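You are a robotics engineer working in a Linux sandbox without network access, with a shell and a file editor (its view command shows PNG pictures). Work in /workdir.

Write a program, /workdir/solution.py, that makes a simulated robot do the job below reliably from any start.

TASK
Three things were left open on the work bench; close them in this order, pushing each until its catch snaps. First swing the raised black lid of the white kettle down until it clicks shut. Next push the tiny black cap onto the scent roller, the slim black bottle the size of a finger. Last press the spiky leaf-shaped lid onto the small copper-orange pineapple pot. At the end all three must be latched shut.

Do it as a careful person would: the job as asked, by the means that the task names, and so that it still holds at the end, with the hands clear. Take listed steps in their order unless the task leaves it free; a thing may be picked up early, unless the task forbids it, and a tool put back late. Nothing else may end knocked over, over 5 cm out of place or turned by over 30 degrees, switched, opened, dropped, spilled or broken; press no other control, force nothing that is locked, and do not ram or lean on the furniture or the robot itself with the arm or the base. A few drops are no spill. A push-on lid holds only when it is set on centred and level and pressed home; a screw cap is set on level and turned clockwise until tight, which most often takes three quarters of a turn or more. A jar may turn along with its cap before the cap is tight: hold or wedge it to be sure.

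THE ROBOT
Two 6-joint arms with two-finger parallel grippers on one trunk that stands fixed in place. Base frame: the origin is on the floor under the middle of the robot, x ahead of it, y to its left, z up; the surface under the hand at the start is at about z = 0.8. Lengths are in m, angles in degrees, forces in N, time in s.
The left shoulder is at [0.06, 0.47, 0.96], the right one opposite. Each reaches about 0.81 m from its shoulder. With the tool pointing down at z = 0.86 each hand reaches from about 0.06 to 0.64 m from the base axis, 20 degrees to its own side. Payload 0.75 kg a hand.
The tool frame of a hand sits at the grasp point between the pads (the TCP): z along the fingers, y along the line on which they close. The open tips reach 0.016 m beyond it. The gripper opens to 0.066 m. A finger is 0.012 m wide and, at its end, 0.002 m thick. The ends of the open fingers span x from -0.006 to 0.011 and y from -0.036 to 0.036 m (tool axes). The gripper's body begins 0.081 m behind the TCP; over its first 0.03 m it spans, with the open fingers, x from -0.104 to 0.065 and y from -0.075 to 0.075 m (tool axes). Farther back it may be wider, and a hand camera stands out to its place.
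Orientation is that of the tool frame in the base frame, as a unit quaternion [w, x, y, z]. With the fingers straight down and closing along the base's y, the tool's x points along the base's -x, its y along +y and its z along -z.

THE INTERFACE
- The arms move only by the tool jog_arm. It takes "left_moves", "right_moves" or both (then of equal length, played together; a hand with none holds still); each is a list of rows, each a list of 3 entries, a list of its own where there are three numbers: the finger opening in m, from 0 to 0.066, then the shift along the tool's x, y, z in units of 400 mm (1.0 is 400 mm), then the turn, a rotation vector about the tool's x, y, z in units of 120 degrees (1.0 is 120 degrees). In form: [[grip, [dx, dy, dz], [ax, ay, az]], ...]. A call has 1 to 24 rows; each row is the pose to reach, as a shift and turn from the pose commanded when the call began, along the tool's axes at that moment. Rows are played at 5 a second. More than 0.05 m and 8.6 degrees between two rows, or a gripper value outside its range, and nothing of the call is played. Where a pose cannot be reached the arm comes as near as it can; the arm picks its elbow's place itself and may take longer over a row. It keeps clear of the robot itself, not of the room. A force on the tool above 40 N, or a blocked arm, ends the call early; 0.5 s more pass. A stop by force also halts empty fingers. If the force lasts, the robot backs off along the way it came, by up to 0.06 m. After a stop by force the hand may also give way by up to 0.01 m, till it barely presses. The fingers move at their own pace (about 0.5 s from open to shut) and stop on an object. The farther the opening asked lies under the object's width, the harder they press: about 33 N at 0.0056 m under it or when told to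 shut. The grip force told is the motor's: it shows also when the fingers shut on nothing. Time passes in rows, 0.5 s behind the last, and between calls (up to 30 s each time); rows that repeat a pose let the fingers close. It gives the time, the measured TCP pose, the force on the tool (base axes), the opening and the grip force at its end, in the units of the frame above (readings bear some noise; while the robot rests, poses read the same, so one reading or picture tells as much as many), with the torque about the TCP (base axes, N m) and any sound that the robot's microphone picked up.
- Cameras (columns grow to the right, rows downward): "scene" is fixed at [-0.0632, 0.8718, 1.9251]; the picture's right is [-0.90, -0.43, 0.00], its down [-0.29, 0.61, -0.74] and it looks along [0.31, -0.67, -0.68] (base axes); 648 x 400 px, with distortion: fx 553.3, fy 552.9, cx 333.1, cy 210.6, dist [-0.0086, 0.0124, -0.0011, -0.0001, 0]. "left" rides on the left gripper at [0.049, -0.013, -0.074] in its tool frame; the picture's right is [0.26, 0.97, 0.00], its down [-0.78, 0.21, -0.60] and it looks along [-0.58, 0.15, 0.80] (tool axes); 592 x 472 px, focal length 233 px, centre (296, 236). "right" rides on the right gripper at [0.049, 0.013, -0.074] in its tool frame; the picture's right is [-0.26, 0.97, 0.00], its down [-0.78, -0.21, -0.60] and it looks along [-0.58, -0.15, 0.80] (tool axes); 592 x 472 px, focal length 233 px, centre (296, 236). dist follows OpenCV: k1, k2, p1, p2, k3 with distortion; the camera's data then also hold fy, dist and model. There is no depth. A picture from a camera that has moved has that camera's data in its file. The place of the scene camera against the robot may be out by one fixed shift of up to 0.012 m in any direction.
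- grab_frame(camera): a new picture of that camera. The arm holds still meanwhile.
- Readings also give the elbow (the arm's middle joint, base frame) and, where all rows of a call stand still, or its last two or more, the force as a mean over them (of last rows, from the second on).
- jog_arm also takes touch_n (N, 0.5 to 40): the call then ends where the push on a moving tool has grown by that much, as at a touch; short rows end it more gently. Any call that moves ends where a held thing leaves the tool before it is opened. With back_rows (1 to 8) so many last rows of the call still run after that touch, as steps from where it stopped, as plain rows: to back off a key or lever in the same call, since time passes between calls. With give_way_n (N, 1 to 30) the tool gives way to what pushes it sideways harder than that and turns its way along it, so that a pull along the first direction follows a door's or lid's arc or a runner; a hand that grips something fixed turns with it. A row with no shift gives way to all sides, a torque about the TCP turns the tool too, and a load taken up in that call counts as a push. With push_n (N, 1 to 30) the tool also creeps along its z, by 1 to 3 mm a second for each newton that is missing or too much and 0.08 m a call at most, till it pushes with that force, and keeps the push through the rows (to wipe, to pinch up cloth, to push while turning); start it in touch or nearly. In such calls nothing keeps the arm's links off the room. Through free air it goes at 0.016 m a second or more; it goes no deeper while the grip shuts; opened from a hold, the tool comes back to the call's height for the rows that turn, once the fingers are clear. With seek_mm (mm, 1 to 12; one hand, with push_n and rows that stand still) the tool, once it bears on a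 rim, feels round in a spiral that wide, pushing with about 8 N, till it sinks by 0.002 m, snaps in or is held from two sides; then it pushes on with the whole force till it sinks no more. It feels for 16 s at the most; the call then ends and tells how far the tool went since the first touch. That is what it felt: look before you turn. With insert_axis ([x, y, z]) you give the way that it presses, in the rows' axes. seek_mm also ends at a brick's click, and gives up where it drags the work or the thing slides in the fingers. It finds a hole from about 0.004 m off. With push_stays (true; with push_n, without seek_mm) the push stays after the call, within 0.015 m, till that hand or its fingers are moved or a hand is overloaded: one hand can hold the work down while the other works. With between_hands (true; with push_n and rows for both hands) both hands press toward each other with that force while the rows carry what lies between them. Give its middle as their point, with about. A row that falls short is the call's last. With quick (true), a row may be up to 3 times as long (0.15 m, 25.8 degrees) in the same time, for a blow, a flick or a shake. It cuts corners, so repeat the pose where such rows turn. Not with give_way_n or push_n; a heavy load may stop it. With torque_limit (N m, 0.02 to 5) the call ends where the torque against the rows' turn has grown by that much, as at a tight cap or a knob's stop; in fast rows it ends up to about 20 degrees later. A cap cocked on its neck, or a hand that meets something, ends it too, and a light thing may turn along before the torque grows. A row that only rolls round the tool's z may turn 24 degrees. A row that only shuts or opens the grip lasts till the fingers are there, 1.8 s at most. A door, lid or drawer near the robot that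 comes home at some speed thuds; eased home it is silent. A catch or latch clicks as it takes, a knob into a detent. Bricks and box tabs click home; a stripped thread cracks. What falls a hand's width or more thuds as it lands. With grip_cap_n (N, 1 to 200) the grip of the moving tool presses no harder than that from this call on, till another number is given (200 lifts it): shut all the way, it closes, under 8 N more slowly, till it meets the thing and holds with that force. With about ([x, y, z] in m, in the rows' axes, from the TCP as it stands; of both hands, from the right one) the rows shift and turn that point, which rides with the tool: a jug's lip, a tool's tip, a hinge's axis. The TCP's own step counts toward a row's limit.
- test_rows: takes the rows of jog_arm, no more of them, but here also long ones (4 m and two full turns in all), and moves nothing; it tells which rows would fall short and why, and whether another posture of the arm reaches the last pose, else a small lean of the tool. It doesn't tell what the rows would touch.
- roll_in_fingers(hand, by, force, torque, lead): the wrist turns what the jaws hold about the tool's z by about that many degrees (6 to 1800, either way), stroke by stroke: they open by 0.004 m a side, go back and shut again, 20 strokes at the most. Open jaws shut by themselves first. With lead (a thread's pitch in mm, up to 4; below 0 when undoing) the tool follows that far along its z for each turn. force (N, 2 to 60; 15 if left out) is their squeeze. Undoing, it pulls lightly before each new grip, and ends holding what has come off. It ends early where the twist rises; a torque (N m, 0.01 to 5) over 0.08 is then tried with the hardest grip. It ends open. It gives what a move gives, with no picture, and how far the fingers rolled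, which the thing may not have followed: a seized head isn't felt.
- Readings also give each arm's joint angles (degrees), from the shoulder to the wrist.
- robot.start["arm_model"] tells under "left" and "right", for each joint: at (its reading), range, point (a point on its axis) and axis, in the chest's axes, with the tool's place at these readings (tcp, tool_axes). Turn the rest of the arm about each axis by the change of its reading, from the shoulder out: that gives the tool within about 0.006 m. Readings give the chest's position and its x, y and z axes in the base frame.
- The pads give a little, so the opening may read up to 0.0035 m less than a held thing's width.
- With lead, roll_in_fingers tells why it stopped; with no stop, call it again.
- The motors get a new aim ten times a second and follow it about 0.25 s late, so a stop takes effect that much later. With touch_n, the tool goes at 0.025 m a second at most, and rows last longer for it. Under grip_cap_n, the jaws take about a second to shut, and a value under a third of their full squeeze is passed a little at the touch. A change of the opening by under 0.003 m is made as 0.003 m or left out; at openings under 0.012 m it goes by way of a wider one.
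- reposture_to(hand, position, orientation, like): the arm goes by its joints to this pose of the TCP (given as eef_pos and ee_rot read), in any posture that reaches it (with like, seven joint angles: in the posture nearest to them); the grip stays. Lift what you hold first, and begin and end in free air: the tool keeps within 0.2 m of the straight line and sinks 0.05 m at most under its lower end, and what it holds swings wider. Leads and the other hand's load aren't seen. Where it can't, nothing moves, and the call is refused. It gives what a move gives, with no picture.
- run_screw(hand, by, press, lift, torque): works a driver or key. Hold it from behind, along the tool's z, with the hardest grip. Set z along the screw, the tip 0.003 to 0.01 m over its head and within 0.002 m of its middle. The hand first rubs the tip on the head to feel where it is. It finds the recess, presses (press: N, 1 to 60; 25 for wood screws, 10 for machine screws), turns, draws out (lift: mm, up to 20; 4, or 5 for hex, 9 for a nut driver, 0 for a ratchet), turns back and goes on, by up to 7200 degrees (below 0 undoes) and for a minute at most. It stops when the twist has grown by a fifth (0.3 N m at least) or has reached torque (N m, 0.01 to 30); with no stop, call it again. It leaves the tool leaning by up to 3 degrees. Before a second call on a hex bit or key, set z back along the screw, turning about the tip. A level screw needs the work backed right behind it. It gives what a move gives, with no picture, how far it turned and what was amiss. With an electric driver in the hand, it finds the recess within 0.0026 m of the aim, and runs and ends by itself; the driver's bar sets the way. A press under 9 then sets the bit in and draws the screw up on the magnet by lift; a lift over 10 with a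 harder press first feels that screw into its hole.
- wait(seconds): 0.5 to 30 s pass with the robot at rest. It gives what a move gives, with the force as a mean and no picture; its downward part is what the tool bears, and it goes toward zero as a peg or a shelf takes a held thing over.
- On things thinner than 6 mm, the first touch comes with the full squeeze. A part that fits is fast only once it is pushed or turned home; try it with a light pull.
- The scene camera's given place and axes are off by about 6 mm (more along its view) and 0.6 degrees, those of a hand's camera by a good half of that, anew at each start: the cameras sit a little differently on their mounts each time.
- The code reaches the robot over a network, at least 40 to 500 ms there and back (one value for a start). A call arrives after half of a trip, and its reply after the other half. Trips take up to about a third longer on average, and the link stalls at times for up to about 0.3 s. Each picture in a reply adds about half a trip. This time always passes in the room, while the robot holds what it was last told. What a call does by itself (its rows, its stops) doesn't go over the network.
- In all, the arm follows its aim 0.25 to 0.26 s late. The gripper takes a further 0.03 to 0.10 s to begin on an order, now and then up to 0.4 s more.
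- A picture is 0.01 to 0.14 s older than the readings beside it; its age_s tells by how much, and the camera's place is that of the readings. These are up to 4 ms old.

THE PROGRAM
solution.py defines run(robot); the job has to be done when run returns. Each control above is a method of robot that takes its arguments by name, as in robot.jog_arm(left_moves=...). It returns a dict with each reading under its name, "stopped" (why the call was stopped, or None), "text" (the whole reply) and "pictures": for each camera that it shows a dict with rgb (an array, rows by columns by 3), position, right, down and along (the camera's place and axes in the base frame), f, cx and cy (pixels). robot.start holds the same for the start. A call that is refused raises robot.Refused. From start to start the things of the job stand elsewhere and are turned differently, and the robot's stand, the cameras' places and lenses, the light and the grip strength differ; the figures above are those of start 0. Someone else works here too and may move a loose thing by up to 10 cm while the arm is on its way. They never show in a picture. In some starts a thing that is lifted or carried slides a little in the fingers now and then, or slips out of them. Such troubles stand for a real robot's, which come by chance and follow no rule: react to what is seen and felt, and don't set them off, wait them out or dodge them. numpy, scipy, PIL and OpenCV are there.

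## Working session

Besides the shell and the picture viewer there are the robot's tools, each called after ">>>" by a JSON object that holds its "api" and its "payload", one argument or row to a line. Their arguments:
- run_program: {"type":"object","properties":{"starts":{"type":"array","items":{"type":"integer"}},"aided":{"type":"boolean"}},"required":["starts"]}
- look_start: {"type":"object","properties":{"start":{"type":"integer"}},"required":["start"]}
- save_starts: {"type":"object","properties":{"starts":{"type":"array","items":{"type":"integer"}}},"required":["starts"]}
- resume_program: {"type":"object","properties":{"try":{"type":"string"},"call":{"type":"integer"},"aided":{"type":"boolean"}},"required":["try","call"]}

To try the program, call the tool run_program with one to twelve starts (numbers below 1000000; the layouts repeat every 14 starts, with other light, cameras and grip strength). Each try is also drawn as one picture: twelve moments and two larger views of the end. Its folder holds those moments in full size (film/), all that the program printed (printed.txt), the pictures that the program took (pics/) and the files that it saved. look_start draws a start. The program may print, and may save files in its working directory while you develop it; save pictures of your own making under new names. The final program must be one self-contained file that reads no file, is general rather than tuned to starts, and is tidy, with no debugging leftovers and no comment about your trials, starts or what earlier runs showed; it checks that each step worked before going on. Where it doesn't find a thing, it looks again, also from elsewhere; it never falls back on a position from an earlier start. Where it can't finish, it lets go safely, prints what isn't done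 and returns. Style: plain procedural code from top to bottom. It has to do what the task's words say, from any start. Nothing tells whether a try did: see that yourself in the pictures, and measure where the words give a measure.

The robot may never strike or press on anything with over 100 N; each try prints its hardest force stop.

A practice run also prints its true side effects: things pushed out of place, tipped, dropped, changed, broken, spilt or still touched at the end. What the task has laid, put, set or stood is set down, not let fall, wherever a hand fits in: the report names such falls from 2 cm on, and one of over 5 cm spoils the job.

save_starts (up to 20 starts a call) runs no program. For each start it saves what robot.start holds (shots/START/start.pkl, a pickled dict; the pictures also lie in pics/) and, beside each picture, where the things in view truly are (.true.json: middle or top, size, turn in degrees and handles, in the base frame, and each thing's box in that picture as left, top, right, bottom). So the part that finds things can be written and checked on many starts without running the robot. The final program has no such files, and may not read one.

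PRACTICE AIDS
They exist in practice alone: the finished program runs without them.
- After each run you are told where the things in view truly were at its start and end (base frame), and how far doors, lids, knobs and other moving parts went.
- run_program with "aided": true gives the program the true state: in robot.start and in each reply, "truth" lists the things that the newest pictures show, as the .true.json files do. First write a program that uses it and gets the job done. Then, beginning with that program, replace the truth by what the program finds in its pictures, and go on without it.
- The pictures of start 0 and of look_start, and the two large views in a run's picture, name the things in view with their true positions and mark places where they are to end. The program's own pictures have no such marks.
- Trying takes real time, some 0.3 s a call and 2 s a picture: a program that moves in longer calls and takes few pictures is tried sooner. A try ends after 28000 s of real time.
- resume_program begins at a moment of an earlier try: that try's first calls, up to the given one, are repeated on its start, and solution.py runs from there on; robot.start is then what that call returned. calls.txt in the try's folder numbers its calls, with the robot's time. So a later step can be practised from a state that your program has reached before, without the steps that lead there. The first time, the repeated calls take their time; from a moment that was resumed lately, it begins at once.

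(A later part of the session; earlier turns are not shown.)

View /workdir/v/a.png

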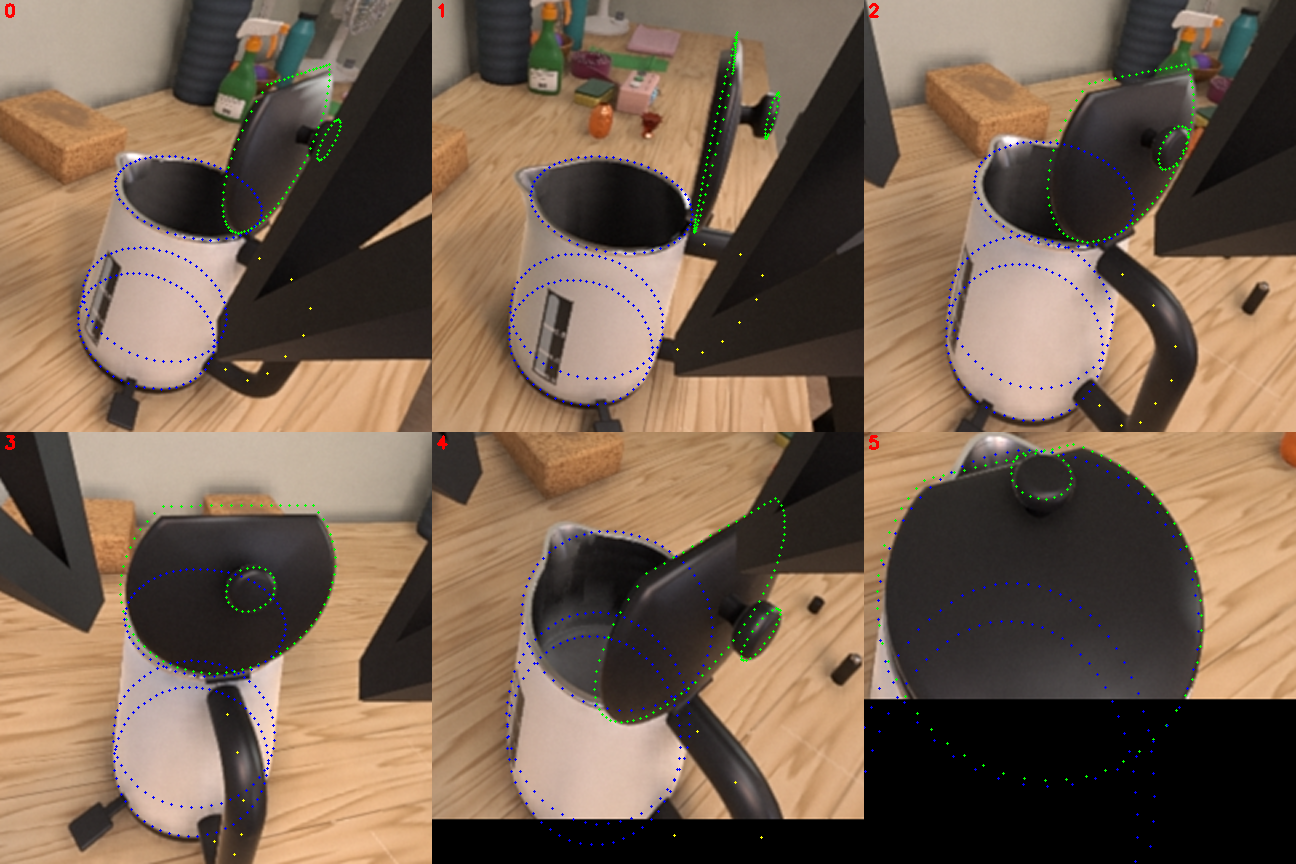

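```bash
cd /workdir; ls; ls src dev runs; cat src/00_head.py src/10_arm.py
```

```text
dev
pics
runs
shots
solution.py
src
start0
truth.py
v
dev:
a1.py
a10.py
a2.py
a3.py
a4.py
a5.py
a6.py
a7.py
a8.py
a9.py
e1.py
e2.py
e3.py
e4.py
e5.py
e6.py
e7.py
kin.py
lib0.py
load.py
rp.py
sheet.py
vis.py
wrap.py

runs:
002_start0
003_start13
004_start13
005_start13
006_start13
007_start2
008_start2
009_start2
010_start2

src:
00_head.py
10_arm.py
20_grain.py
30_fit.py
"""Close the kettle, cap the scent roller and press the lid onto the pineapple pot.

The arm readings are some degrees off, so each arm first calibrates itself on the grain of the bench.
The things are then located by fitting their outlines in the hand cameras' pictures.
Lengths are in m, joint angles in degrees, rotation vectors in radians.
"""
import cv2
import numpy as np
from scipy.spatial.transform import Rotation

BENCH = 0.8
UP = np.array([0.0, 0.0, 1.0])
OPEN = 0.066
JOINTS = [0, 1, 3, 4, 5, 6]
SAG = np.array([0.0, 1.9, 0.7, 0.0, 0.0, 0.0])
STIFFNESS = np.array([40.0, 140.0, 180.0, 50.0, 40.0, 10.0])

# Five joint zeros, three bends under gravity, and the shift and turn of the camera on its mount.
ERROR_SPREAD = np.r_[np.radians([1, 1, 4, 4, 4, 0.5, 0.5, 1]), [0.003] * 3, np.radians([0.3] * 3)]


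# ---------------------------------------------------------------- arm geometry

def turn(vector):
    return cv2.Rodrigues(np.asarray(vector, float))[0]


def turn_of(R):
    return Rotation.from_matrix(R).as_rotvec()


def squared_up(M):
    U, _, Vt = np.linalg.svd(M)
    return U @ Vt


def make_arm(robot, hand):
    """Everything known about one arm: its model, calibration, last command and last reading."""
    model = robot.start['arm_model'][hand]
    chest = np.array(robot.start['chest position'])
    axes = np.array(model['axis'])[JOINTS]
    arm = dict(robot=robot, hand=hand, at=np.array(model['at'])[JOINTS], limits=np.array(model['range'])[JOINTS],
               points=np.array(model['point'])[JOINTS] + chest, axes=axes / np.linalg.norm(axes, axis=1)[:, None],
               tcp=np.array(model['tcp']) + chest, tool=squared_up(np.array(model['tool_axes']).T),
               errors=np.zeros(14), likely=np.zeros(14), spread=ERROR_SPREAD.copy(),
               views=[], links=[], grip=OPEN, bias=np.zeros(3), clicks=0, command=None)
    take_reply(arm, robot.start)
    arm['mount'] = (robot.start['pictures'][hand]['position'] - arm['p_read']) @ arm['tool']
    return arm


def forward(arm, q):
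    """Tool position, tool axes and Jacobian at the joint angles q."""
    R, shift, axes, points = np.eye(3), np.zeros(3), [], []
    for axis, point, angle in zip(arm['axes'], arm['points'], np.radians(q - arm['at'])):
        axes.append(R @ axis)
        points.append(R @ point + shift)
        step = turn(axis * angle)
        shift = shift + R @ (point - step @ point)
        R = R @ step
    p = R @ arm['tcp'] + shift
    return p, R @ arm['tool'], np.vstack([np.cross(axes, p - np.array(points)).T, np.transpose(axes)])


def inverse(arm, p, R, q=None):
    """Joint angles for a tool pose with the elbow up, or None where the arm cannot take it."""
    if q is None:
        q = np.array([np.degrees(bearing(arm, p)) * arm['axes'][0][2], 20, 85, 0, 50, 0])
    for _ in range(40):
        p0, R0, J = forward(arm, q)
        miss = np.r_[p - p0, turn_of(R @ R0.T)]
        if np.abs(miss).max() < 1e-6:
            inside = np.all((q > arm['limits'][:, 0]) & (q < arm['limits'][:, 1]))
            return q if inside else None
        step = np.linalg.solve(J.T @ J + 1e-6 * np.eye(6), J.T @ miss)
        q = q + np.degrees(step) * min(1, 0.4 / np.abs(step).max())
    return None


def bearing(arm, p):
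    return np.arctan2(p[1] - arm['points'][0][1], p[0] - arm['points'][0][0])


def tool_axes(heading, lean):
    """Fingers down and leaning `lean` degrees out along `heading`, with the closing line level."""
    return turn(UP * heading) @ turn([0, -np.radians(lean), 0]) @ np.diag([-1.0, 1.0, -1.0])


def offset_basis(J):
    """How the five zero errors and the three bends under gravity add to the joint readings."""
    basis = np.zeros((6, 8))
    basis[1:, :5] = np.eye(5)
    basis[[1, 2, 4], [5, 6, 7]] = -J[2, [1, 2, 4]] / 0.4
    return basis


def true_tool(arm, q, p_read):
    """Calibrated tool pose for a reading, and its derivative by the joint errors."""
    p0, R0, J0 = forward(arm, q)
    basis = offset_basis(J0)
    p, R, J = forward(arm, q + np.degrees(basis @ arm['errors'][:8]))
    return p + p_read - p0, R, R0, J @ basis


def tool_pose(arm):
    return true_tool(arm, arm['q'], arm['p_read'])[:2]


# ---------------------------------------------------------------- moving

def take_reply(arm, reply):
    hand = arm['hand']
    arm['q'] = np.array(reply[hand + '_joint angles'])[JOINTS]
    arm['p_read'] = np.array(reply[hand + '_eef_pos'])
    arm['force'] = np.array(reply[hand + '_ft_force'])
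    arm['width'] = reply[hand + '_gripper_width']
    arm['clicks'] += any(sound in str(reply.get('heard')) for sound in ('snap', 'click'))
    arm['cut_short'] = bool(reply['stopped']) or 'out of reach' in reply['text']


def command_for(arm, p, R, push=0.0):
    """The pose to command so that the soft arm truly stands at p, R while pushing down with `push` N."""
    q = inverse(arm, p, R)
    if q is None:
        raise RuntimeError('a pose is out of reach')
    J = forward(arm, q)[2]
    q = q - np.degrees(offset_basis(J) @ arm['errors'][:8]) + SAG * J[2] - np.degrees(push * J[2] / STIFFNESS)
    p, R, _ = forward(arm, q)
    return p + arm['bias'], R


def reposture(arm, p, R):
    """Go through free air to a true pose; this also makes the commanded pose known."""
    arm['bias'] = np.zeros(3)
    command = command_for(arm, p, R)
    x, y, z, w = Rotation.from_matrix(command[1]).as_quat().tolist()
    take_reply(arm, arm['robot'].reposture_to(hand=arm['hand'], position=command[0].tolist(), orientation=[w, x, y, z]))
    arm['command'], arm['aim'] = command, (np.array(p, float), R)


def play(arm, commands, **options):
    """Play commanded poses as rows; False if the arm was stopped on the way."""
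    poses = []
    for (p0, R0), (p, R) in zip([arm['command']] + commands, commands):
        swing = turn_of(R @ R0.T)
        n = int(np.ceil(max(np.linalg.norm(p - p0) / 0.045, np.degrees(np.linalg.norm(swing)) / 8, 1)))
        poses += [(p0 + (p - p0) * k / n, turn(swing * k / n) @ R0) for k in range(1, n + 1)]
    for first in range(0, len(poses), 24):
        part = poses[first:first + 24]
        p0, R0 = arm['command']
        rows = [[float(arm['grip']), (R0.T @ (p - p0) / 0.4).tolist(), (np.degrees(turn_of(R0.T @ R)) / 120).tolist()]
                for p, R in part]
        take_reply(arm, arm['robot'].jog_arm(**{arm['hand'] + '_moves': rows}, **options))
        arm['command'] = part[-1]
        if arm['cut_short']:
            return False
    return True


def glide(arm, p, R=None, pace=0.025, rest=0):
    """Move the tool in a straight line to a true pose."""
    p0, R0 = arm['aim']
    R = R0 if R is None else R
    swing = turn_of(R @ R0.T)
    n = int(np.ceil(max(np.linalg.norm(p - p0) / pace, np.degrees(np.linalg.norm(swing)) / 6, 1)))
    commands = [command_for(arm, p0 + (p - p0) * k / n, turn(swing * k / n) @ R0) for k in range(1, n + 1)]
    arm['aim'] = (np.array(p, float), R)
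    return play(arm, commands + commands[-1:] * rest)


def set_grip(arm, opening, **options):
    arm['grip'] = opening
    play(arm, [arm['command']] * 4, **options)
```

```bash
cd /workdir; cat src/20_grain.py src/30_fit.py
```

```text
# ---------------------------------------------------------------- locating a camera by the wood grain

def make_view(pic):
    """A picture with its camera, its colours against the bench's, and where bare wood shows."""
    R = squared_up(np.column_stack([pic['right'], pic['down'], pic['along']]))
    K = np.array([[pic['f'], 0, pic['cx'] - 0.5], [0, pic.get('fy', pic['f']), pic['cy'] - 0.5], [0, 0, 1.0]])
    rgb = np.asarray(pic['rgb'])[:, :, :3]
    lg = np.log(cv2.GaussianBlur(rgb.astype(np.float32), (0, 0), 0.8) + 8)
    tone = np.dstack([lg[..., 1], lg[..., 0] - lg[..., 1], lg[..., 1] - lg[..., 2]])
    some = tone[::4, ::4].reshape(-1, 3)
    some = some[(some[:, 0] > 4.4) & (some[:, 1] > 0.04) & (some[:, 1] < 0.4) & (some[:, 2] > 0.15) & (some[:, 2] < 0.6)]
    tone -= np.median(some, axis=0) if len(some) > 50 else np.float32([5.2, 0.18, 0.3])
    wood = (tone[..., 0] > -0.6) & (abs(tone[..., 1]) < 0.13) & (tone[..., 2] > -0.14) & (tone[..., 2] < 0.35)
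    wood = cv2.morphologyEx(wood.astype(np.uint8), cv2.MORPH_CLOSE, np.ones((5, 5), np.uint8))
    wood = cv2.erode(wood, np.ones((9, 9), np.uint8))
    c = np.array(pic['position'], float)
    return dict(rgb=rgb, tone=tone, wood=wood, grey=np.log(rgb.sum(axis=2, dtype=np.float32) + 20), K=K,
                c=c, R=R, read_c=c.copy(), read_R=R)


def project(view, pts):
    q = (np.asarray(pts) - view['c']) @ view['R'] @ view['K'].T
    return q[..., :2] / np.maximum(q[..., 2:], 1e-4)


def rays(view, px):
    """Directions of pixels in the camera's own axes."""
    px = np.asarray(px, float)
    return np.concatenate([px, np.ones(px.shape[:-1] + (1,))], axis=-1) @ np.linalg.inv(view['K']).T


def on_level(view, px, z=BENCH):
    d = rays(view, px) @ view['R'].T
    return view['c'] + d * ((z - view['c'][2]) / np.minimum(d[..., 2:], -1e-3))


def grain_map(view, corner, res, n):
    """The wood grain of a view as seen from straight above, and where it is valid."""
    G = np.array([[res, 0, corner[0] - view['c'][0]], [0, res, corner[1] - view['c'][1]], [0, 0, BENCH - view['c'][2]]])
    H = view['K'] @ view['R'].T @ G
    height = view['c'][2] - BENCH
    shrink = res * view['K'][0, 0] / height
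    grey = cv2.GaussianBlur(view['grey'], (0, 0), 0.4 * shrink) if shrink > 1.5 else view['grey']
    img = cv2.warpPerspective(grey, H, (n, n), flags=cv2.INTER_LINEAR | cv2.WARP_INVERSE_MAP, borderMode=cv2.BORDER_REPLICATE)
    ok = cv2.warpPerspective(view['wood'], H, (n, n), flags=cv2.INTER_NEAREST | cv2.WARP_INVERSE_MAP).astype(np.float32)
    k = np.arange(n, dtype=np.float32)
    ok *= (k[None] * res + G[0, 2]) ** 2 + (k[:, None] * res + G[1, 2]) ** 2 < (2.3 * height) ** 2
    ok *= H[2, 0] * k[None] + H[2, 1] * k[:, None] + H[2, 2] > 0
    fine = cv2.GaussianBlur(img * ok, (0, 0), 1.1) / (cv2.GaussianBlur(ok, (0, 0), 1.1) + 1e-6)
    broad = cv2.GaussianBlur(img * ok, (0, 0), 3.5) / (cv2.GaussianBlur(ok, (0, 0), 3.5) + 1e-6)
    return np.clip(fine - broad, -0.08, 0.08) * ok, ok


def match_grain(a, b, search, coarse=1.0):
    """Spots of the bench found in both views: rays in a, rays in b, and each spot's weight matrix."""
    ha, hb = a['c'][2] - BENCH, b['c'][2] - BENCH
    low = a if ha < hb else b
    res = coarse * 1.15 * max(ha, hb) / a['K'][0, 0]
    n = int(np.clip(3.6 * min(ha, hb) / res, 100, 520))
    corner = low['c'][:2] + low['R'][:2, 2] * min(ha, hb) * 0.9 - res * n / 2
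    A, ok_a = grain_map(a, corner, res, n)
    B, ok_b = grain_map(b, corner, res, n)
    half = 14
    cover = cv2.blur(ok_a * ok_b, (2 * half + 1, 2 * half + 1))
    gx, gy = cv2.Sobel(A, -1, 1, 0) / 8, cv2.Sobel(A, -1, 0, 1) / 8
    stride = int(np.clip(np.sqrt((cover > 0.95).sum() / 160), 10, 30))
    at, to, weight = [], [], []
    for y in range(half + search, n - half - search, stride):
        for x in range(half + search, n - half - search, stride):
            if cover[y, x] < 0.95:
                continue
            box = np.s_[y - half:y + half + 1, x - half:x + half + 1]
            wide = B[y - half - search:y + half + search + 1, x - half - search:x + half + search + 1]
            _, score, _, (i, j) = cv2.minMaxLoc(cv2.matchTemplate(wide, A[box], cv2.TM_CCORR_NORMED))
            if score < 0.65:
                continue
            tile = A[box].ravel()
            g = np.column_stack([gx[box].ravel(), gy[box].ravel()])
            G = g.T @ g + 1e-9 * np.eye(2)
            p = np.array([x + i - search, y + j - search], float)
            for _ in range(2):
                other = cv2.getRectSubPix(B, (2 * half + 1, 2 * half + 1), (float(p[0]), float(p[1]))).ravel()
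                diff = tile - other * np.sqrt(tile @ tile / (other @ other + 1e-12))
                p += np.clip(np.linalg.solve(G, g.T @ diff), -1, 1)
            val, vec = np.linalg.eigh(G)
            sigma = np.sqrt(0.08 ** 2 + 25 * np.mean(diff ** 2) / np.maximum(val, 1e-9))
            at.append((x, y))
            to.append(p)
            weight.append(vec.T / sigma[:, None] / res * (ha + hb))
    if len(at) < 8:
        return None
    spots = [np.column_stack([corner + np.array(p) * res, np.full(len(p), BENCH)]) for p in (at, to)]
    return dict(a=a, b=b, ra=(spots[0] - a['c']) @ a['R'], rb=(spots[1] - b['c']) @ b['R'], W=np.array(weight))


def bench_hits(view, r):
    """Where rays meet the bench, and how that changes with the camera's shift and turn."""
    d = r @ view['R'].T
    v = d * ((BENCH - view['c'][2]) / d[:, 2:])
    P = np.zeros((len(d), 2, 3))
    P[:, 0, 0] = P[:, 1, 1] = 1
    P[:, :, 2] = -d[:, :2] / d[:, 2:]
    return view['c'][:2] + v[:, :2], np.concatenate([P, np.cross(v[:, None], P)], axis=2)


def link_errors(link):
    a, b = link['a'], link['b']
    (pa, Ja), (pb, Jb) = bench_hits(a, link['ra']), bench_hits(b, link['rb'])
    height = a['c'][2] + b['c'][2] - 2 * BENCH
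    W = link['W'] / height
    e = np.einsum('nij,nj->ni', W, pa - pb)
    Ja, Jb = W @ Ja, -W @ Jb
    Ja[:, :, 2] -= e / height
    Jb[:, :, 2] -= e / height
    return e, Ja, Jb


def expected_camera(arm, view):
    """The camera pose that the calibrated arm gives for a view, and its derivative by the arm's errors."""
    p, R, R0, J = true_tool(arm, view['q'], view['p_read'])
    lever = R @ (R0.T @ (view['read_c'] - view['p_read']) + arm['errors'][8:11])
    D = np.zeros((6, 14))
    D[:, :8] = np.vstack([J[:3] + np.cross(J[3:].T, lever).T, J[3:]])
    D[:3, 8:11] = D[3:, 11:] = R
    return p + lever, R @ turn(arm['errors'][11:]) @ R0.T @ view['read_R'], D


def adjust(arm, views, links, slack, scales, calibrate=False):
    """Move the views' cameras till the matched spots agree; with `calibrate`, fit the arm's errors too."""
    slot = {id(view): 14 + 6 * i for i, view in enumerate(views)}
    stiff = np.repeat(1 / np.square(slack), 3)
    for scale in scales:
        H, g = np.zeros((14 + 6 * len(views),) * 2), np.zeros(14 + 6 * len(views))
        H[:14, :14] = np.diag(1 / arm['spread'] ** 2)
        g[:14] = (arm['errors'] - arm['likely']) / arm['spread'] ** 2
        for view in views:
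            c, R, D = expected_camera(arm, view)
            J = np.zeros((6, len(g)))
            J[:, :14], J[:, slot[id(view)]:slot[id(view)] + 6] = -D, np.eye(6)
            miss = np.r_[view['c'] - c, turn_of(view['R'] @ R.T)]
            H += J.T * stiff @ J
            g += J.T * stiff @ miss
        for link in links:
            e, Ja, Jb = link_errors(link)
            w = 1 / np.sqrt(1 + (e ** 2).sum(axis=1) / scale ** 2)
            link['good'] = int(((e ** 2).sum(axis=1) < 9).sum())
            parts = [(slot[id(view)], (J * w[:, None, None]).reshape(-1, 6))
                     for view, J in ((link['a'], Ja), (link['b'], Jb)) if id(view) in slot]
            for i, Ji in parts:
                g[i:i + 6] += Ji.T @ (e * w[:, None]).ravel()
                for j, Jj in parts:
                    H[i:i + 6, j:j + 6] += Ji.T @ Jj
        first = 0 if calibrate else 14
        step = np.r_[np.zeros(first), -np.linalg.solve(H[first:, first:], g[first:])]
        arm['errors'] = arm['errors'] + step[:14]
        for view, move in zip(views, step[14:].reshape(-1, 6)):
            view['c'], view['R'] = view['c'] + move[:3], turn(move[3:]) @ view['R']


def likeness(a, b):
    """Small where two views show the same part of the bench at a like scale."""
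    ha, hb = a['c'][2] - BENCH, b['c'][2] - BENCH
    apart = np.linalg.norm(a['c'][:2] + a['R'][:2, 2] * ha - b['c'][:2] - b['R'][:2, 2] * hb)
    return abs(np.log(ha / hb)) + apart / max(ha, hb)


def look(arm, learn=False):
    """A picture of the hand's camera at its true pose; with `learn` it also refines the calibration."""
    view = make_view(arm['robot'].grab_frame(camera=arm['hand'])['pictures'][arm['hand']])
    arm['p_read'] = view['read_c'] - forward(arm, arm['q'])[1] @ arm['mount']
    view['q'], view['p_read'] = arm['q'], arm['p_read']
    view['c'], view['R'], _ = expected_camera(arm, view)
    if not learn:
        return view
    near = sorted(arm['views'], key=lambda other: likeness(view, other))
    links = []
    for search, coarse, count in ((9, 1.6, 2), (3, 1.0, 3)):
        links = [link for link in (match_grain(view, other, search, coarse) for other in near[:count]) if link]
        adjust(arm, [view], links, (0.006, 0.03), (30, 15, 8, 4, 2, 2))
    links = [link for link in links if link['good'] >= max(20, 0.25 * len(link['W']))]
    if links or not near:
        arm['views'].append(view)
        arm['links'] += links
        adjust(arm, arm['views'], arm['links'], (0.0003, 0.0006), (8, 3, 2), calibrate=True)
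    else:
        view['c'], view['R'], _ = expected_camera(arm, view)
    return view


# ---------------------------------------------------------------- fitting outlines

def ring(radius, z, n=36):
    angle = np.arange(n) * 2 * np.pi / n
    return np.column_stack([radius * np.cos(angle), radius * np.sin(angle), np.broadcast_to(z, n)])


def solid(profile):
    return np.vstack([ring(radius, z) for radius, z in profile])


def outline(view, p, R, points, convex):
    """Points along a part's outline, in the thing's own axes, with their pixels and outward normals."""
    px = project(view, p + points @ R.T)
    if convex:
        order = cv2.convexHull(px.astype(np.float32), returnPoints=False)[:, 0]
        points, px = points[order], px[order]
    if cv2.contourArea(px.astype(np.float32), oriented=True) < 0:
        points, px = points[::-1], px[::-1]
    side = np.roll(px, -1, axis=0) - px
    length = np.linalg.norm(side, axis=1) + 1e-9
    ends = np.cumsum(length)
    n = int(np.clip(ends[-1] / 1.5, 12, 200))
    way = (np.arange(n) + 0.5) * ends[-1] / n
    k = np.searchsorted(ends, way)
    share = (1 - (ends[k] - way) / length[k])[:, None]
    normal = np.column_stack([side[k, 1], -side[k, 0]]) / length[k, None]
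    return points[k] + share * (np.roll(points, -1, axis=0) - points)[k], px[k] + share * side[k], normal


def sample(image, px):
    px = px.astype(np.float32)
    return cv2.remap(image, px[..., 0], px[..., 1], cv2.INTER_LINEAR, borderMode=cv2.BORDER_REPLICATE)


def find_edges(view, px, normal, reach, kind):
    """How far along each normal an edge of that kind lies, and whether there is one."""
    steps = np.arange(-reach - 3, reach + 3.1, 0.5)
    lines = px[:, None] + normal[:, None] * steps[None, :, None]
    colour = sample(view['rgb'], lines).astype(np.float32)
    change = colour[:, 7:-3] + colour[:, 6:-4] - colour[:, 4:-6] - colour[:, 3:-7]
    tone = sample(view['tone'], lines)
    inner, outer = tone[:, 1:-9], tone[:, 9:-1]
    if kind == 'black':
        rise = change @ np.float32([0.4, 0.4, 0.2])
        fits = (inner[..., 0] < -0.5) & (outer[..., 0] > inner[..., 0] + 0.4)
    elif kind == 'hollow':
        rise = change @ np.float32([0.5, 0.5, 0.0])
        fits = (inner[..., 0] < -0.7) & (outer[..., 0] > inner[..., 0] + 0.3)
    elif kind == 'copper':
        rise = np.linalg.norm(change, axis=2)
        fits = (inner[..., 1] > outer[..., 1] + 0.12) & (outer[..., 1] < 0.2) & (outer[..., 0] > -0.9)
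    else:
        face = np.median(sample(view['tone'], (0.6 * px + 0.4 * px.mean(axis=0))[None])[0], axis=0)
        unlike = np.linalg.norm(tone - face, axis=2)
        rise = np.linalg.norm(change, axis=2)
        fits = (unlike[:, 1:-9] < 0.35) & (unlike[:, 9:-1] > unlike[:, 1:-9] + 0.1)
    rows = np.arange(len(px))
    k = np.argmax(np.where(fits, rise, -1)[:, 1:-1], axis=1) + 1
    before, peak, after = rise[rows, k - 1], rise[rows, k], rise[rows, k + 1]
    offset = steps[k + 5] + 0.25 * (before - after) / np.minimum(before - 2 * peak + after, -1e-3)
    h, w = view['rgb'].shape[:2]
    inside = (px[:, 0] > 3) & (px[:, 0] < w - 4) & (px[:, 1] > 3) & (px[:, 1] < h - 4)
    return offset, fits[rows, k] & (peak >= before) & (peak >= after) & (peak > 12) & inside


def shape_of(name):
    """A thing's outlines as (points, convex, kind of edge), with its foot at the origin."""
    if name == 'cap':
        return [(solid([(0.0065, 0.0), (0.0065, 0.0207)]), True, 'black')]
    if name == 'roller':
        return [(solid([(0.00665, 0.0), (0.00665, 0.0416)]), True, 'black')]
    if name == 'pot':
        belly = [(0.0178, 0.004), (0.0222, 0.012), (0.0236, 0.022), (0.0236, 0.032), (0.0218, 0.044),
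                 (0.0186, 0.054), (0.0144, 0.061), (0.012, 0.0658)]
        return [(ring(0.0086, 0.0658), True, 'hollow'), (solid(belly), True, 'copper')]
    return [(ring(np.tile([0.025, 0.0178], 8), 0.0458, 16), False, 'face'),
            (solid([(0.0135, 0.0065), (0.0135, 0.0075)]), True, 'copper')]


def fit_thing(views, thing, stiffness, pivot=0.0, reaches=(6, 4, 3, 2, 2)):
    """Fit a thing's pose to its outlines in the views.

    `stiffness` (6 x 6) holds it near its present pose, turning about the point `pivot` up its axis.
    The result's 'seen' gives, for each part, the share of the outline that lies on an edge.
    """
    R = thing['R']
    start = centre = thing['p'] + R[:, 2] * pivot
    parts = shape_of(thing['name'])
    for reach in reaches:
        H, g = stiffness.copy(), stiffness @ np.r_[start - centre, turn_of(thing['R'] @ R.T)]
        seen = np.zeros(len(parts))
        for view in views:
            for k, (points, convex, kind) in enumerate(parts):
                spots, px, normal = outline(view, centre - R[:, 2] * pivot, R, points, convex)
                offset, ok = find_edges(view, px, normal, reach, kind)
                arms = (spots - UP * pivot) @ R.T
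                slope = np.column_stack([((project(view, centre + arms + d) - project(view, centre + arms - d)) * normal).sum(axis=1)
                                         for d in np.eye(3) * 1e-4]) / 2e-4
                J = np.hstack([slope, np.cross(arms, slope)])
                weight = ok / (1 + (offset / (0.25 * reach)) ** 2) ** (1 if reach > 2 else 2)
                weight = weight * (0.1 if thing['name'] == 'pot' and kind == 'copper' else 1.0)
                H += J.T * weight @ J
                g += J.T * weight @ offset
                seen[k] += np.mean(ok & (np.abs(offset) < 1.0)) / len(views)
        step = np.linalg.solve(H, g)
        centre, R = centre + step[:3], turn(step[3:]) @ R
    return dict(thing, p=centre - R[:, 2] * pivot, R=R, seen=seen)


def fit_standing(views, thing, reaches=(8, 6, 4, 3, 2, 2)):
    """Fit a thing that stands upright on the bench."""
    stiffness = np.diag(1 / np.square([0.02, 0.02, 1e-5, 1e-4, 1e-4, 0.3 if thing['name'] == 'lid' else 1e-4]))
    spins = np.radians([0, 15, 30]) if thing['name'] == 'lid' else [0]
    fits = [fit_thing(views, dict(thing, R=turn(UP * spin) @ thing['R']), stiffness, 0.0, reaches) for spin in spins]
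    return max(fits, key=lambda fit: fit['seen'][0])
```

```bash
cd /workdir; cat dev/e6.py; echo ------; cat dev/e7.py; echo ------; cat dev/wrap.py; echo -----; cat dev/rp.py; echo -----; cat dev/a10.py
```

```text
GRIP_AT = dict(cap=0.0145, lid=0.036)
RIM = dict(roller=0.048, pot=0.066)

def held_pose(arm, held):
    p, R = tool_pose(arm)
    return dict(held, p=p + R @ held['p'], R=R @ held['R'])

def in_hand(arm, thing):
    p, R = tool_pose(arm)
    return dict(thing, p=R.T @ (thing['p'] - p), R=R.T @ thing['R'])

def refit_held(arm, view, held):
    R = tool_pose(arm)[1]
    B = np.kron(np.eye(2), R)
    st = B @ np.diag(1 / np.square([0.002, 0.002, 0.002, 0.05, 0.05, 0.05])) @ B.T
    new = in_hand(arm, fit_thing([view], held_pose(arm, held), st, GRIP_AT[held['name']]))
    print('  held', mm(new['p']), 'change', mm(new['p'] - held['p']), dg(turn_of(new['R'] @ held['R'].T)), new['seen'].round(2), 'w', arm['width'])
    return new

def lower(arm, lever, goal, step, tol, tries=12):
    for k in range(tries):
        p, R = tool_pose(arm)
        miss = goal - p - R @ lever
        b = turn(UP * bearing(arm, goal))
        if tries == 6: print('   miss', mm(miss @ b), (arm['force'] @ b).round(0))
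        if miss[2] > -0.0007 and np.linalg.norm(miss[:2]) < tol:
            return True
        shift = np.r_[0.8 * miss[:2], np.clip(miss[2], -max(step, -0.45 * miss[2]), 0.003)]
        p0, R0 = arm['command']
        n = int(np.ceil(np.linalg.norm(shift) / 0.006))
        play(arm, [(p0 + shift * (i + 1) / n, R0) for i in range(n)])
    return False

def rebase(arm):
    arm['aim'] = (tool_pose(arm)[0], arm['aim'][1]); arm['bias'] = np.zeros(3)
    arm['bias'] = arm['command'][0] - command_for(arm, *arm['aim'])[0]

def run(robot):
    arm = make_arm(robot, 'right'); T = robot.truth
    def at(p, lean): return np.array(p), tool_axes(bearing(arm, p), lean)
    def tr(*n): print('  TRUTH', [(T[k]['centre'], T[k]['tilt']) for k in n])
    reposture(arm, *at([0.34, -0.24, 1.12], 0)); look(arm, True)
    for p, lean in (([0.36, -0.19, 1.08], 0), ([0.33, -0.12, 1.04], 0), ([0.43, -0.2, 1.0], 10), ([0.43, -0.33, 1.0], 0), ([0.38, -0.3, 0.96], 15)):
        glide(arm, *at(p, lean), rest=1); look(arm, True)
    for top, base, tn, bn in (('lid', 'pot', 'pineapple lid', 'pineapple pot'),):
        th = {}
        for name, full in ((base, bn), (top, tn)):
            t = dict(name=name, p=np.r_[T[full]['centre'][:2], BENCH], R=np.eye(3))
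            R = tool_axes(bearing(arm, t['p']), 18)
            glide(arm, t['p'] + UP * 0.15, R, rest=1); v1 = look(arm, True); t = fit_standing([v1], t)
            glide(arm, t['p'] + UP * 0.10, R, rest=1); v2 = look(arm, True); t = fit_standing([v1, v2], t); th[name] = t
            print(name, mm(t['p']), t['seen'].round(2))
        lever = np.array([0, 0, 0.009]); goal = t['p'] + UP * GRIP_AT[top]
        arm['grip'] = 0.034 if top == 'cap' else OPEN
        glide(arm, goal - R @ lever + UP * 0.03); lower(arm, lever, goal, 0.004, 0.0008)
        v = look(arm, True); t = fit_standing([v], t, (3, 2, 2)); print(top, mm(t['p']), t['seen'].round(2))
        held = in_hand(arm, t)
        set_grip(arm, 0.0); print('grip', arm['width'], robot.last['right_gripper_force'])
        held = refit_held(arm, look(arm), held); tr(tn)
        rebase(arm); glide(arm, arm['aim'][0] + UP * (RIM[base] + 0.045)); arm['bias'] = np.zeros(3)
        held = refit_held(arm, look(arm), held); tr(tn)
        b = th[base]; R = tool_axes(bearing(arm, b['p']), 18)
        R = turn(np.cross(R @ held['R'][:, 2], UP)) @ R
        glide(arm, b['p'] + UP * (RIM[base] + 0.04) - R @ held['p'], R)
        glide(arm, b['p'] + UP * (RIM[base] + 0.022) - R @ held['p'], R, rest=1)
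        v = look(arm, True); held = refit_held(arm, v, held); b2 = fit_standing([v], b, (3, 2, 2)); print('  base again', mm(b2['p'] - b['p']), b2['seen'].round(2)); tr(tn, bn)
        if b2['seen'][0] > 0.5: b = b2
        lower(arm, held['p'], b['p'] + UP * (RIM[base] + 0.003), 0.003, 0.0005)
        refit_held(arm, look(arm), held); tr(tn, bn)
        lower(arm, held['p'], b['p'] + UP * (RIM[base] - 0.008), 0.002, 0.001, 6)
        refit_held(arm, look(arm), held); tr(tn, bn)
        rebase(arm); c0 = 0
        for f in (2, 4, 6, 8, 10, 12, 14, 16, 18):
            play(arm, [command_for(arm, *arm['aim'], f)] * 2); look(arm)
            print(' push', f, mm(held_pose(arm, held)['p'] - b['p']), arm['force'], arm['clicks']); tr(tn, bn)
            if arm['clicks'] > c0: break
        play(arm, [command_for(arm, *arm['aim'], -3)] * 2)
        set_grip(arm, 0.034 if top == 'cap' else OPEN); look(arm)
        glide(arm, arm['aim'][0] + UP * 0.08); arm['bias'] = np.zeros(3); look(arm); tr(tn, bn); arm['grip'] = OPEN
------
def run(robot):
    arm = make_arm(robot, 'left'); T = robot.truth
    def at(p, lean, db=0): return np.array(p), tool_axes(bearing(arm, p) + np.radians(db), lean)
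    reposture(arm, *at([0.34, 0.45, 1.14], 0)); look(arm, True)
    for a in (([0.37, 0.49, 1.09], 0), ([0.34, 0.56, 1.03], 0), ([0.38, 0.45, 1.0], 10), ([0.36, 0.37, 1.05], 0, -20), ([0.36, 0.33, 1.12], 15, -30), ([0.44, 0.31, 1.1], 10, -60), ([0.34, 0.25, 1.13], 25, -10), ([0.30, 0.16, 1.13], 20, 25), ([0.40, 0.19, 1.16], 20, -10)):
        glide(arm, *at(*a), rest=1); look(arm, True); print(dg(arm['errors'][:8]), mm(arm['errors'][8:11]), len(arm['views']), [l['good'] for l in arm['links'][-3:]])
    hinge = np.array([0.388, 0.13, 0.999])
    def spot(a, r=0.098, off=0.012):
        a = np.radians(a); return hinge + r * np.array([np.cos(a), 0, np.sin(a)]) + off * np.array([-np.sin(a), 0, np.cos(a)]) + [0, 0.012, 0]
    R = tool_axes(bearing(arm, spot(40)), 32); tip = R[:, 2] * 0.016
    arm['grip'] = 0.0
    glide(arm, spot(105) - tip + UP * 0.05, R); glide(arm, spot(105) - tip, R); look(arm)
    for a in (95, 85, 75, 65, 55, 45, 35, 25, 15, 10, 5, 0, -4):
        glide(arm, spot(a) - tip, R, pace=0.006); look(arm); robot.grab_frame(camera='scene')
        print(a, T['kettle lid']['now'], mm(tool_pose(arm)[0] + tip - hinge), arm['force'])
    for f in (2, 4, 6, 8, 10, 12, 14, 16):
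        if arm['clicks']: break
        play(arm, [command_for(arm, *arm['aim'], f)] * 2); look(arm); print(f, T['kettle lid']['now'], mm(tool_pose(arm)[0] + tip - hinge), arm['force'])
    glide(arm, arm['aim'][0] + UP * 0.09); look(arm)
    glide(arm, *at([0.36, 0.27, 1.12], 15, -30)); look(arm)
------

# ---- development only
import pickle, time
LOG = []
class Spy:
    def __init__(s, robot):
        s.r = robot; s.start = robot.start; s.Refused = robot.Refused; s.truth = {}; s.note('start', {}, robot.start)
    def note(s, name, kw, r):
        e = dict(r); e['pictures'] = {c: {k: v for k, v in p.items() if k != 'rgb'} for c, p in r.get('pictures', {}).items()}
        for t in r.get('truth', []): s.truth[t['name']] = t
        LOG.append((name, kw, e)); s.last = r
        odd = {k: v for k, v in r.items() if v and not k.startswith(('left_', 'right_', 'chest')) and k not in ('t', 'text', 'pictures', 'truth', 'taken', 'arm_model', 'stops so far') and 'allow' not in k}
        if odd: print('  !!', len(LOG) - 1, r.get('t'), odd)
    def __getattr__(s, name):
        def f(**kw):
            r = getattr(s.r, name)(**kw); s.note(name, kw, r); return r
        return f
def mm(v, d=1): return np.round(np.asarray(v) * 1000, d)
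def dg(v): return np.round(np.degrees(v), 1)
_run = run
def run(robot):
    np.set_printoptions(precision=4, suppress=True, linewidth=200)
    try: _run(Spy(robot))
    finally:
        pickle.dump(LOG, open('log.pkl', 'wb'))
        print(' ' * 1600)
-----
import sys,glob,types,time; sys.path.insert(0,'/workdir/dev')
from load import load,rgb,sheet,plot,rundir,pickle
for f in sorted(glob.glob('/workdir/src/*.py')): exec(compile(open(f).read(),f,'exec'))
cv2.setNumThreads(1)
def replay(n,hand='right',learn=lambda i,k:True,upto=10**9):
    L=load(n); rb=types.SimpleNamespace(start=L[0][2]); arm=make_arm(rb,hand); V=[]
    for i,(name,kw,r) in enumerate(L[:upto]):
        if 't' in r: take_reply(arm,r)
        if name=='grab_frame' and hand in r['pictures']:
            p=r['pictures'][hand]; rb.grab_frame=lambda camera:{'pictures':{hand:dict(p,rgb=rgb(p))},'text':''}
            v=look(arm,learn(i,len(V))); v['i']=i; v['truth']={t['name']:t for t in r.get('truth',[])}; v['width']=arm['width']; v['force']=arm['force']; V.append(v)
    return arm,V
def crop(v,centre,half=50,zoom=4,marks=()):
    x,y=np.round(centre).astype(int); im=cv2.copyMakeBorder(v['rgb'][:,:,::-1],300,300,300,300,0)
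    x=int(np.clip(x,-100,700));y=int(np.clip(y,-100,570))
    im=cv2.resize(im[y+300-half:y+300+half,x+300-half:x+300+half],None,fx=zoom,fy=zoom,interpolation=cv2.INTER_CUBIC)
    for P,col in marks:
        for p in np.reshape(P,(-1,2)): cv2.circle(im,tuple(np.clip(np.round((p-[x-half,y-half]+0.5)*zoom-0.5),-9999,9999).astype(int).tolist()),1,col,-1)
    return im[::-1,::-1].copy()
-----
from rp import *
import os
if not os.path.exists('/tmp/v10.pkl'):
    arm,V=replay(10,'left',lambda i,k:k<10); del arm['robot']; pickle.dump((arm,V[:10]+V[15:17]+V[-1:]),open('/tmp/v10.pkl','wb'))
arm,V=pickle.load(open('/tmp/v10.pkl','rb'))
c=fit_standing([V[8],V[9]],dict(name='roller',p=np.array([.341,-.113,.8]),R=np.eye(3))); print(c)
a=np.cross(np.array([.281,-.583,0]),c['p']-[.341,-.113,.8])[2]/(.281**2+.583**2); G=turn(UP*a); s=np.array([.06,.47,0])
k=G@(np.array([.45,.13,.8])-s)+s; print(k,np.degrees(a))
def lid(ang):
    d=ring(0.06,0.0,72)+[.062,0,0]; d[:,0]=np.minimum(d[:,0],.108)
    P=np.vstack([d,ring(0.012,0.026,24)+[.075,0,0]])
    return P@turn([0,-np.radians(ang),0]).T+[-.062,0,.199]
body=np.vstack([ring(.078,.012,60),ring(.076,.06,60),ring(.06,.196,60)])
handle=np.array([[-.075,0,.178],[-.1,0,.178],[-.12,0,.165],[-.127,0,.14],[-.126,0,.11],[-.124,0,.08],[-.115,0,.055],[-.095,0,.045]])
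ims=[]
for i,ang in ((5,82),(6,82),(7,82),(8,82),(9,82),(10,2.9)):
    v=V[i]; ims.append(crop(v,project(v,k+[-.03,0,.19]),135,1.6,[(project(v,k+P@G.T),col) for P,col in ((lid(ang),(0,255,0)),(body,(255,0,0)),(handle,(0,255,255)))]))
sheet(ims,'../v/a.png',3)
```

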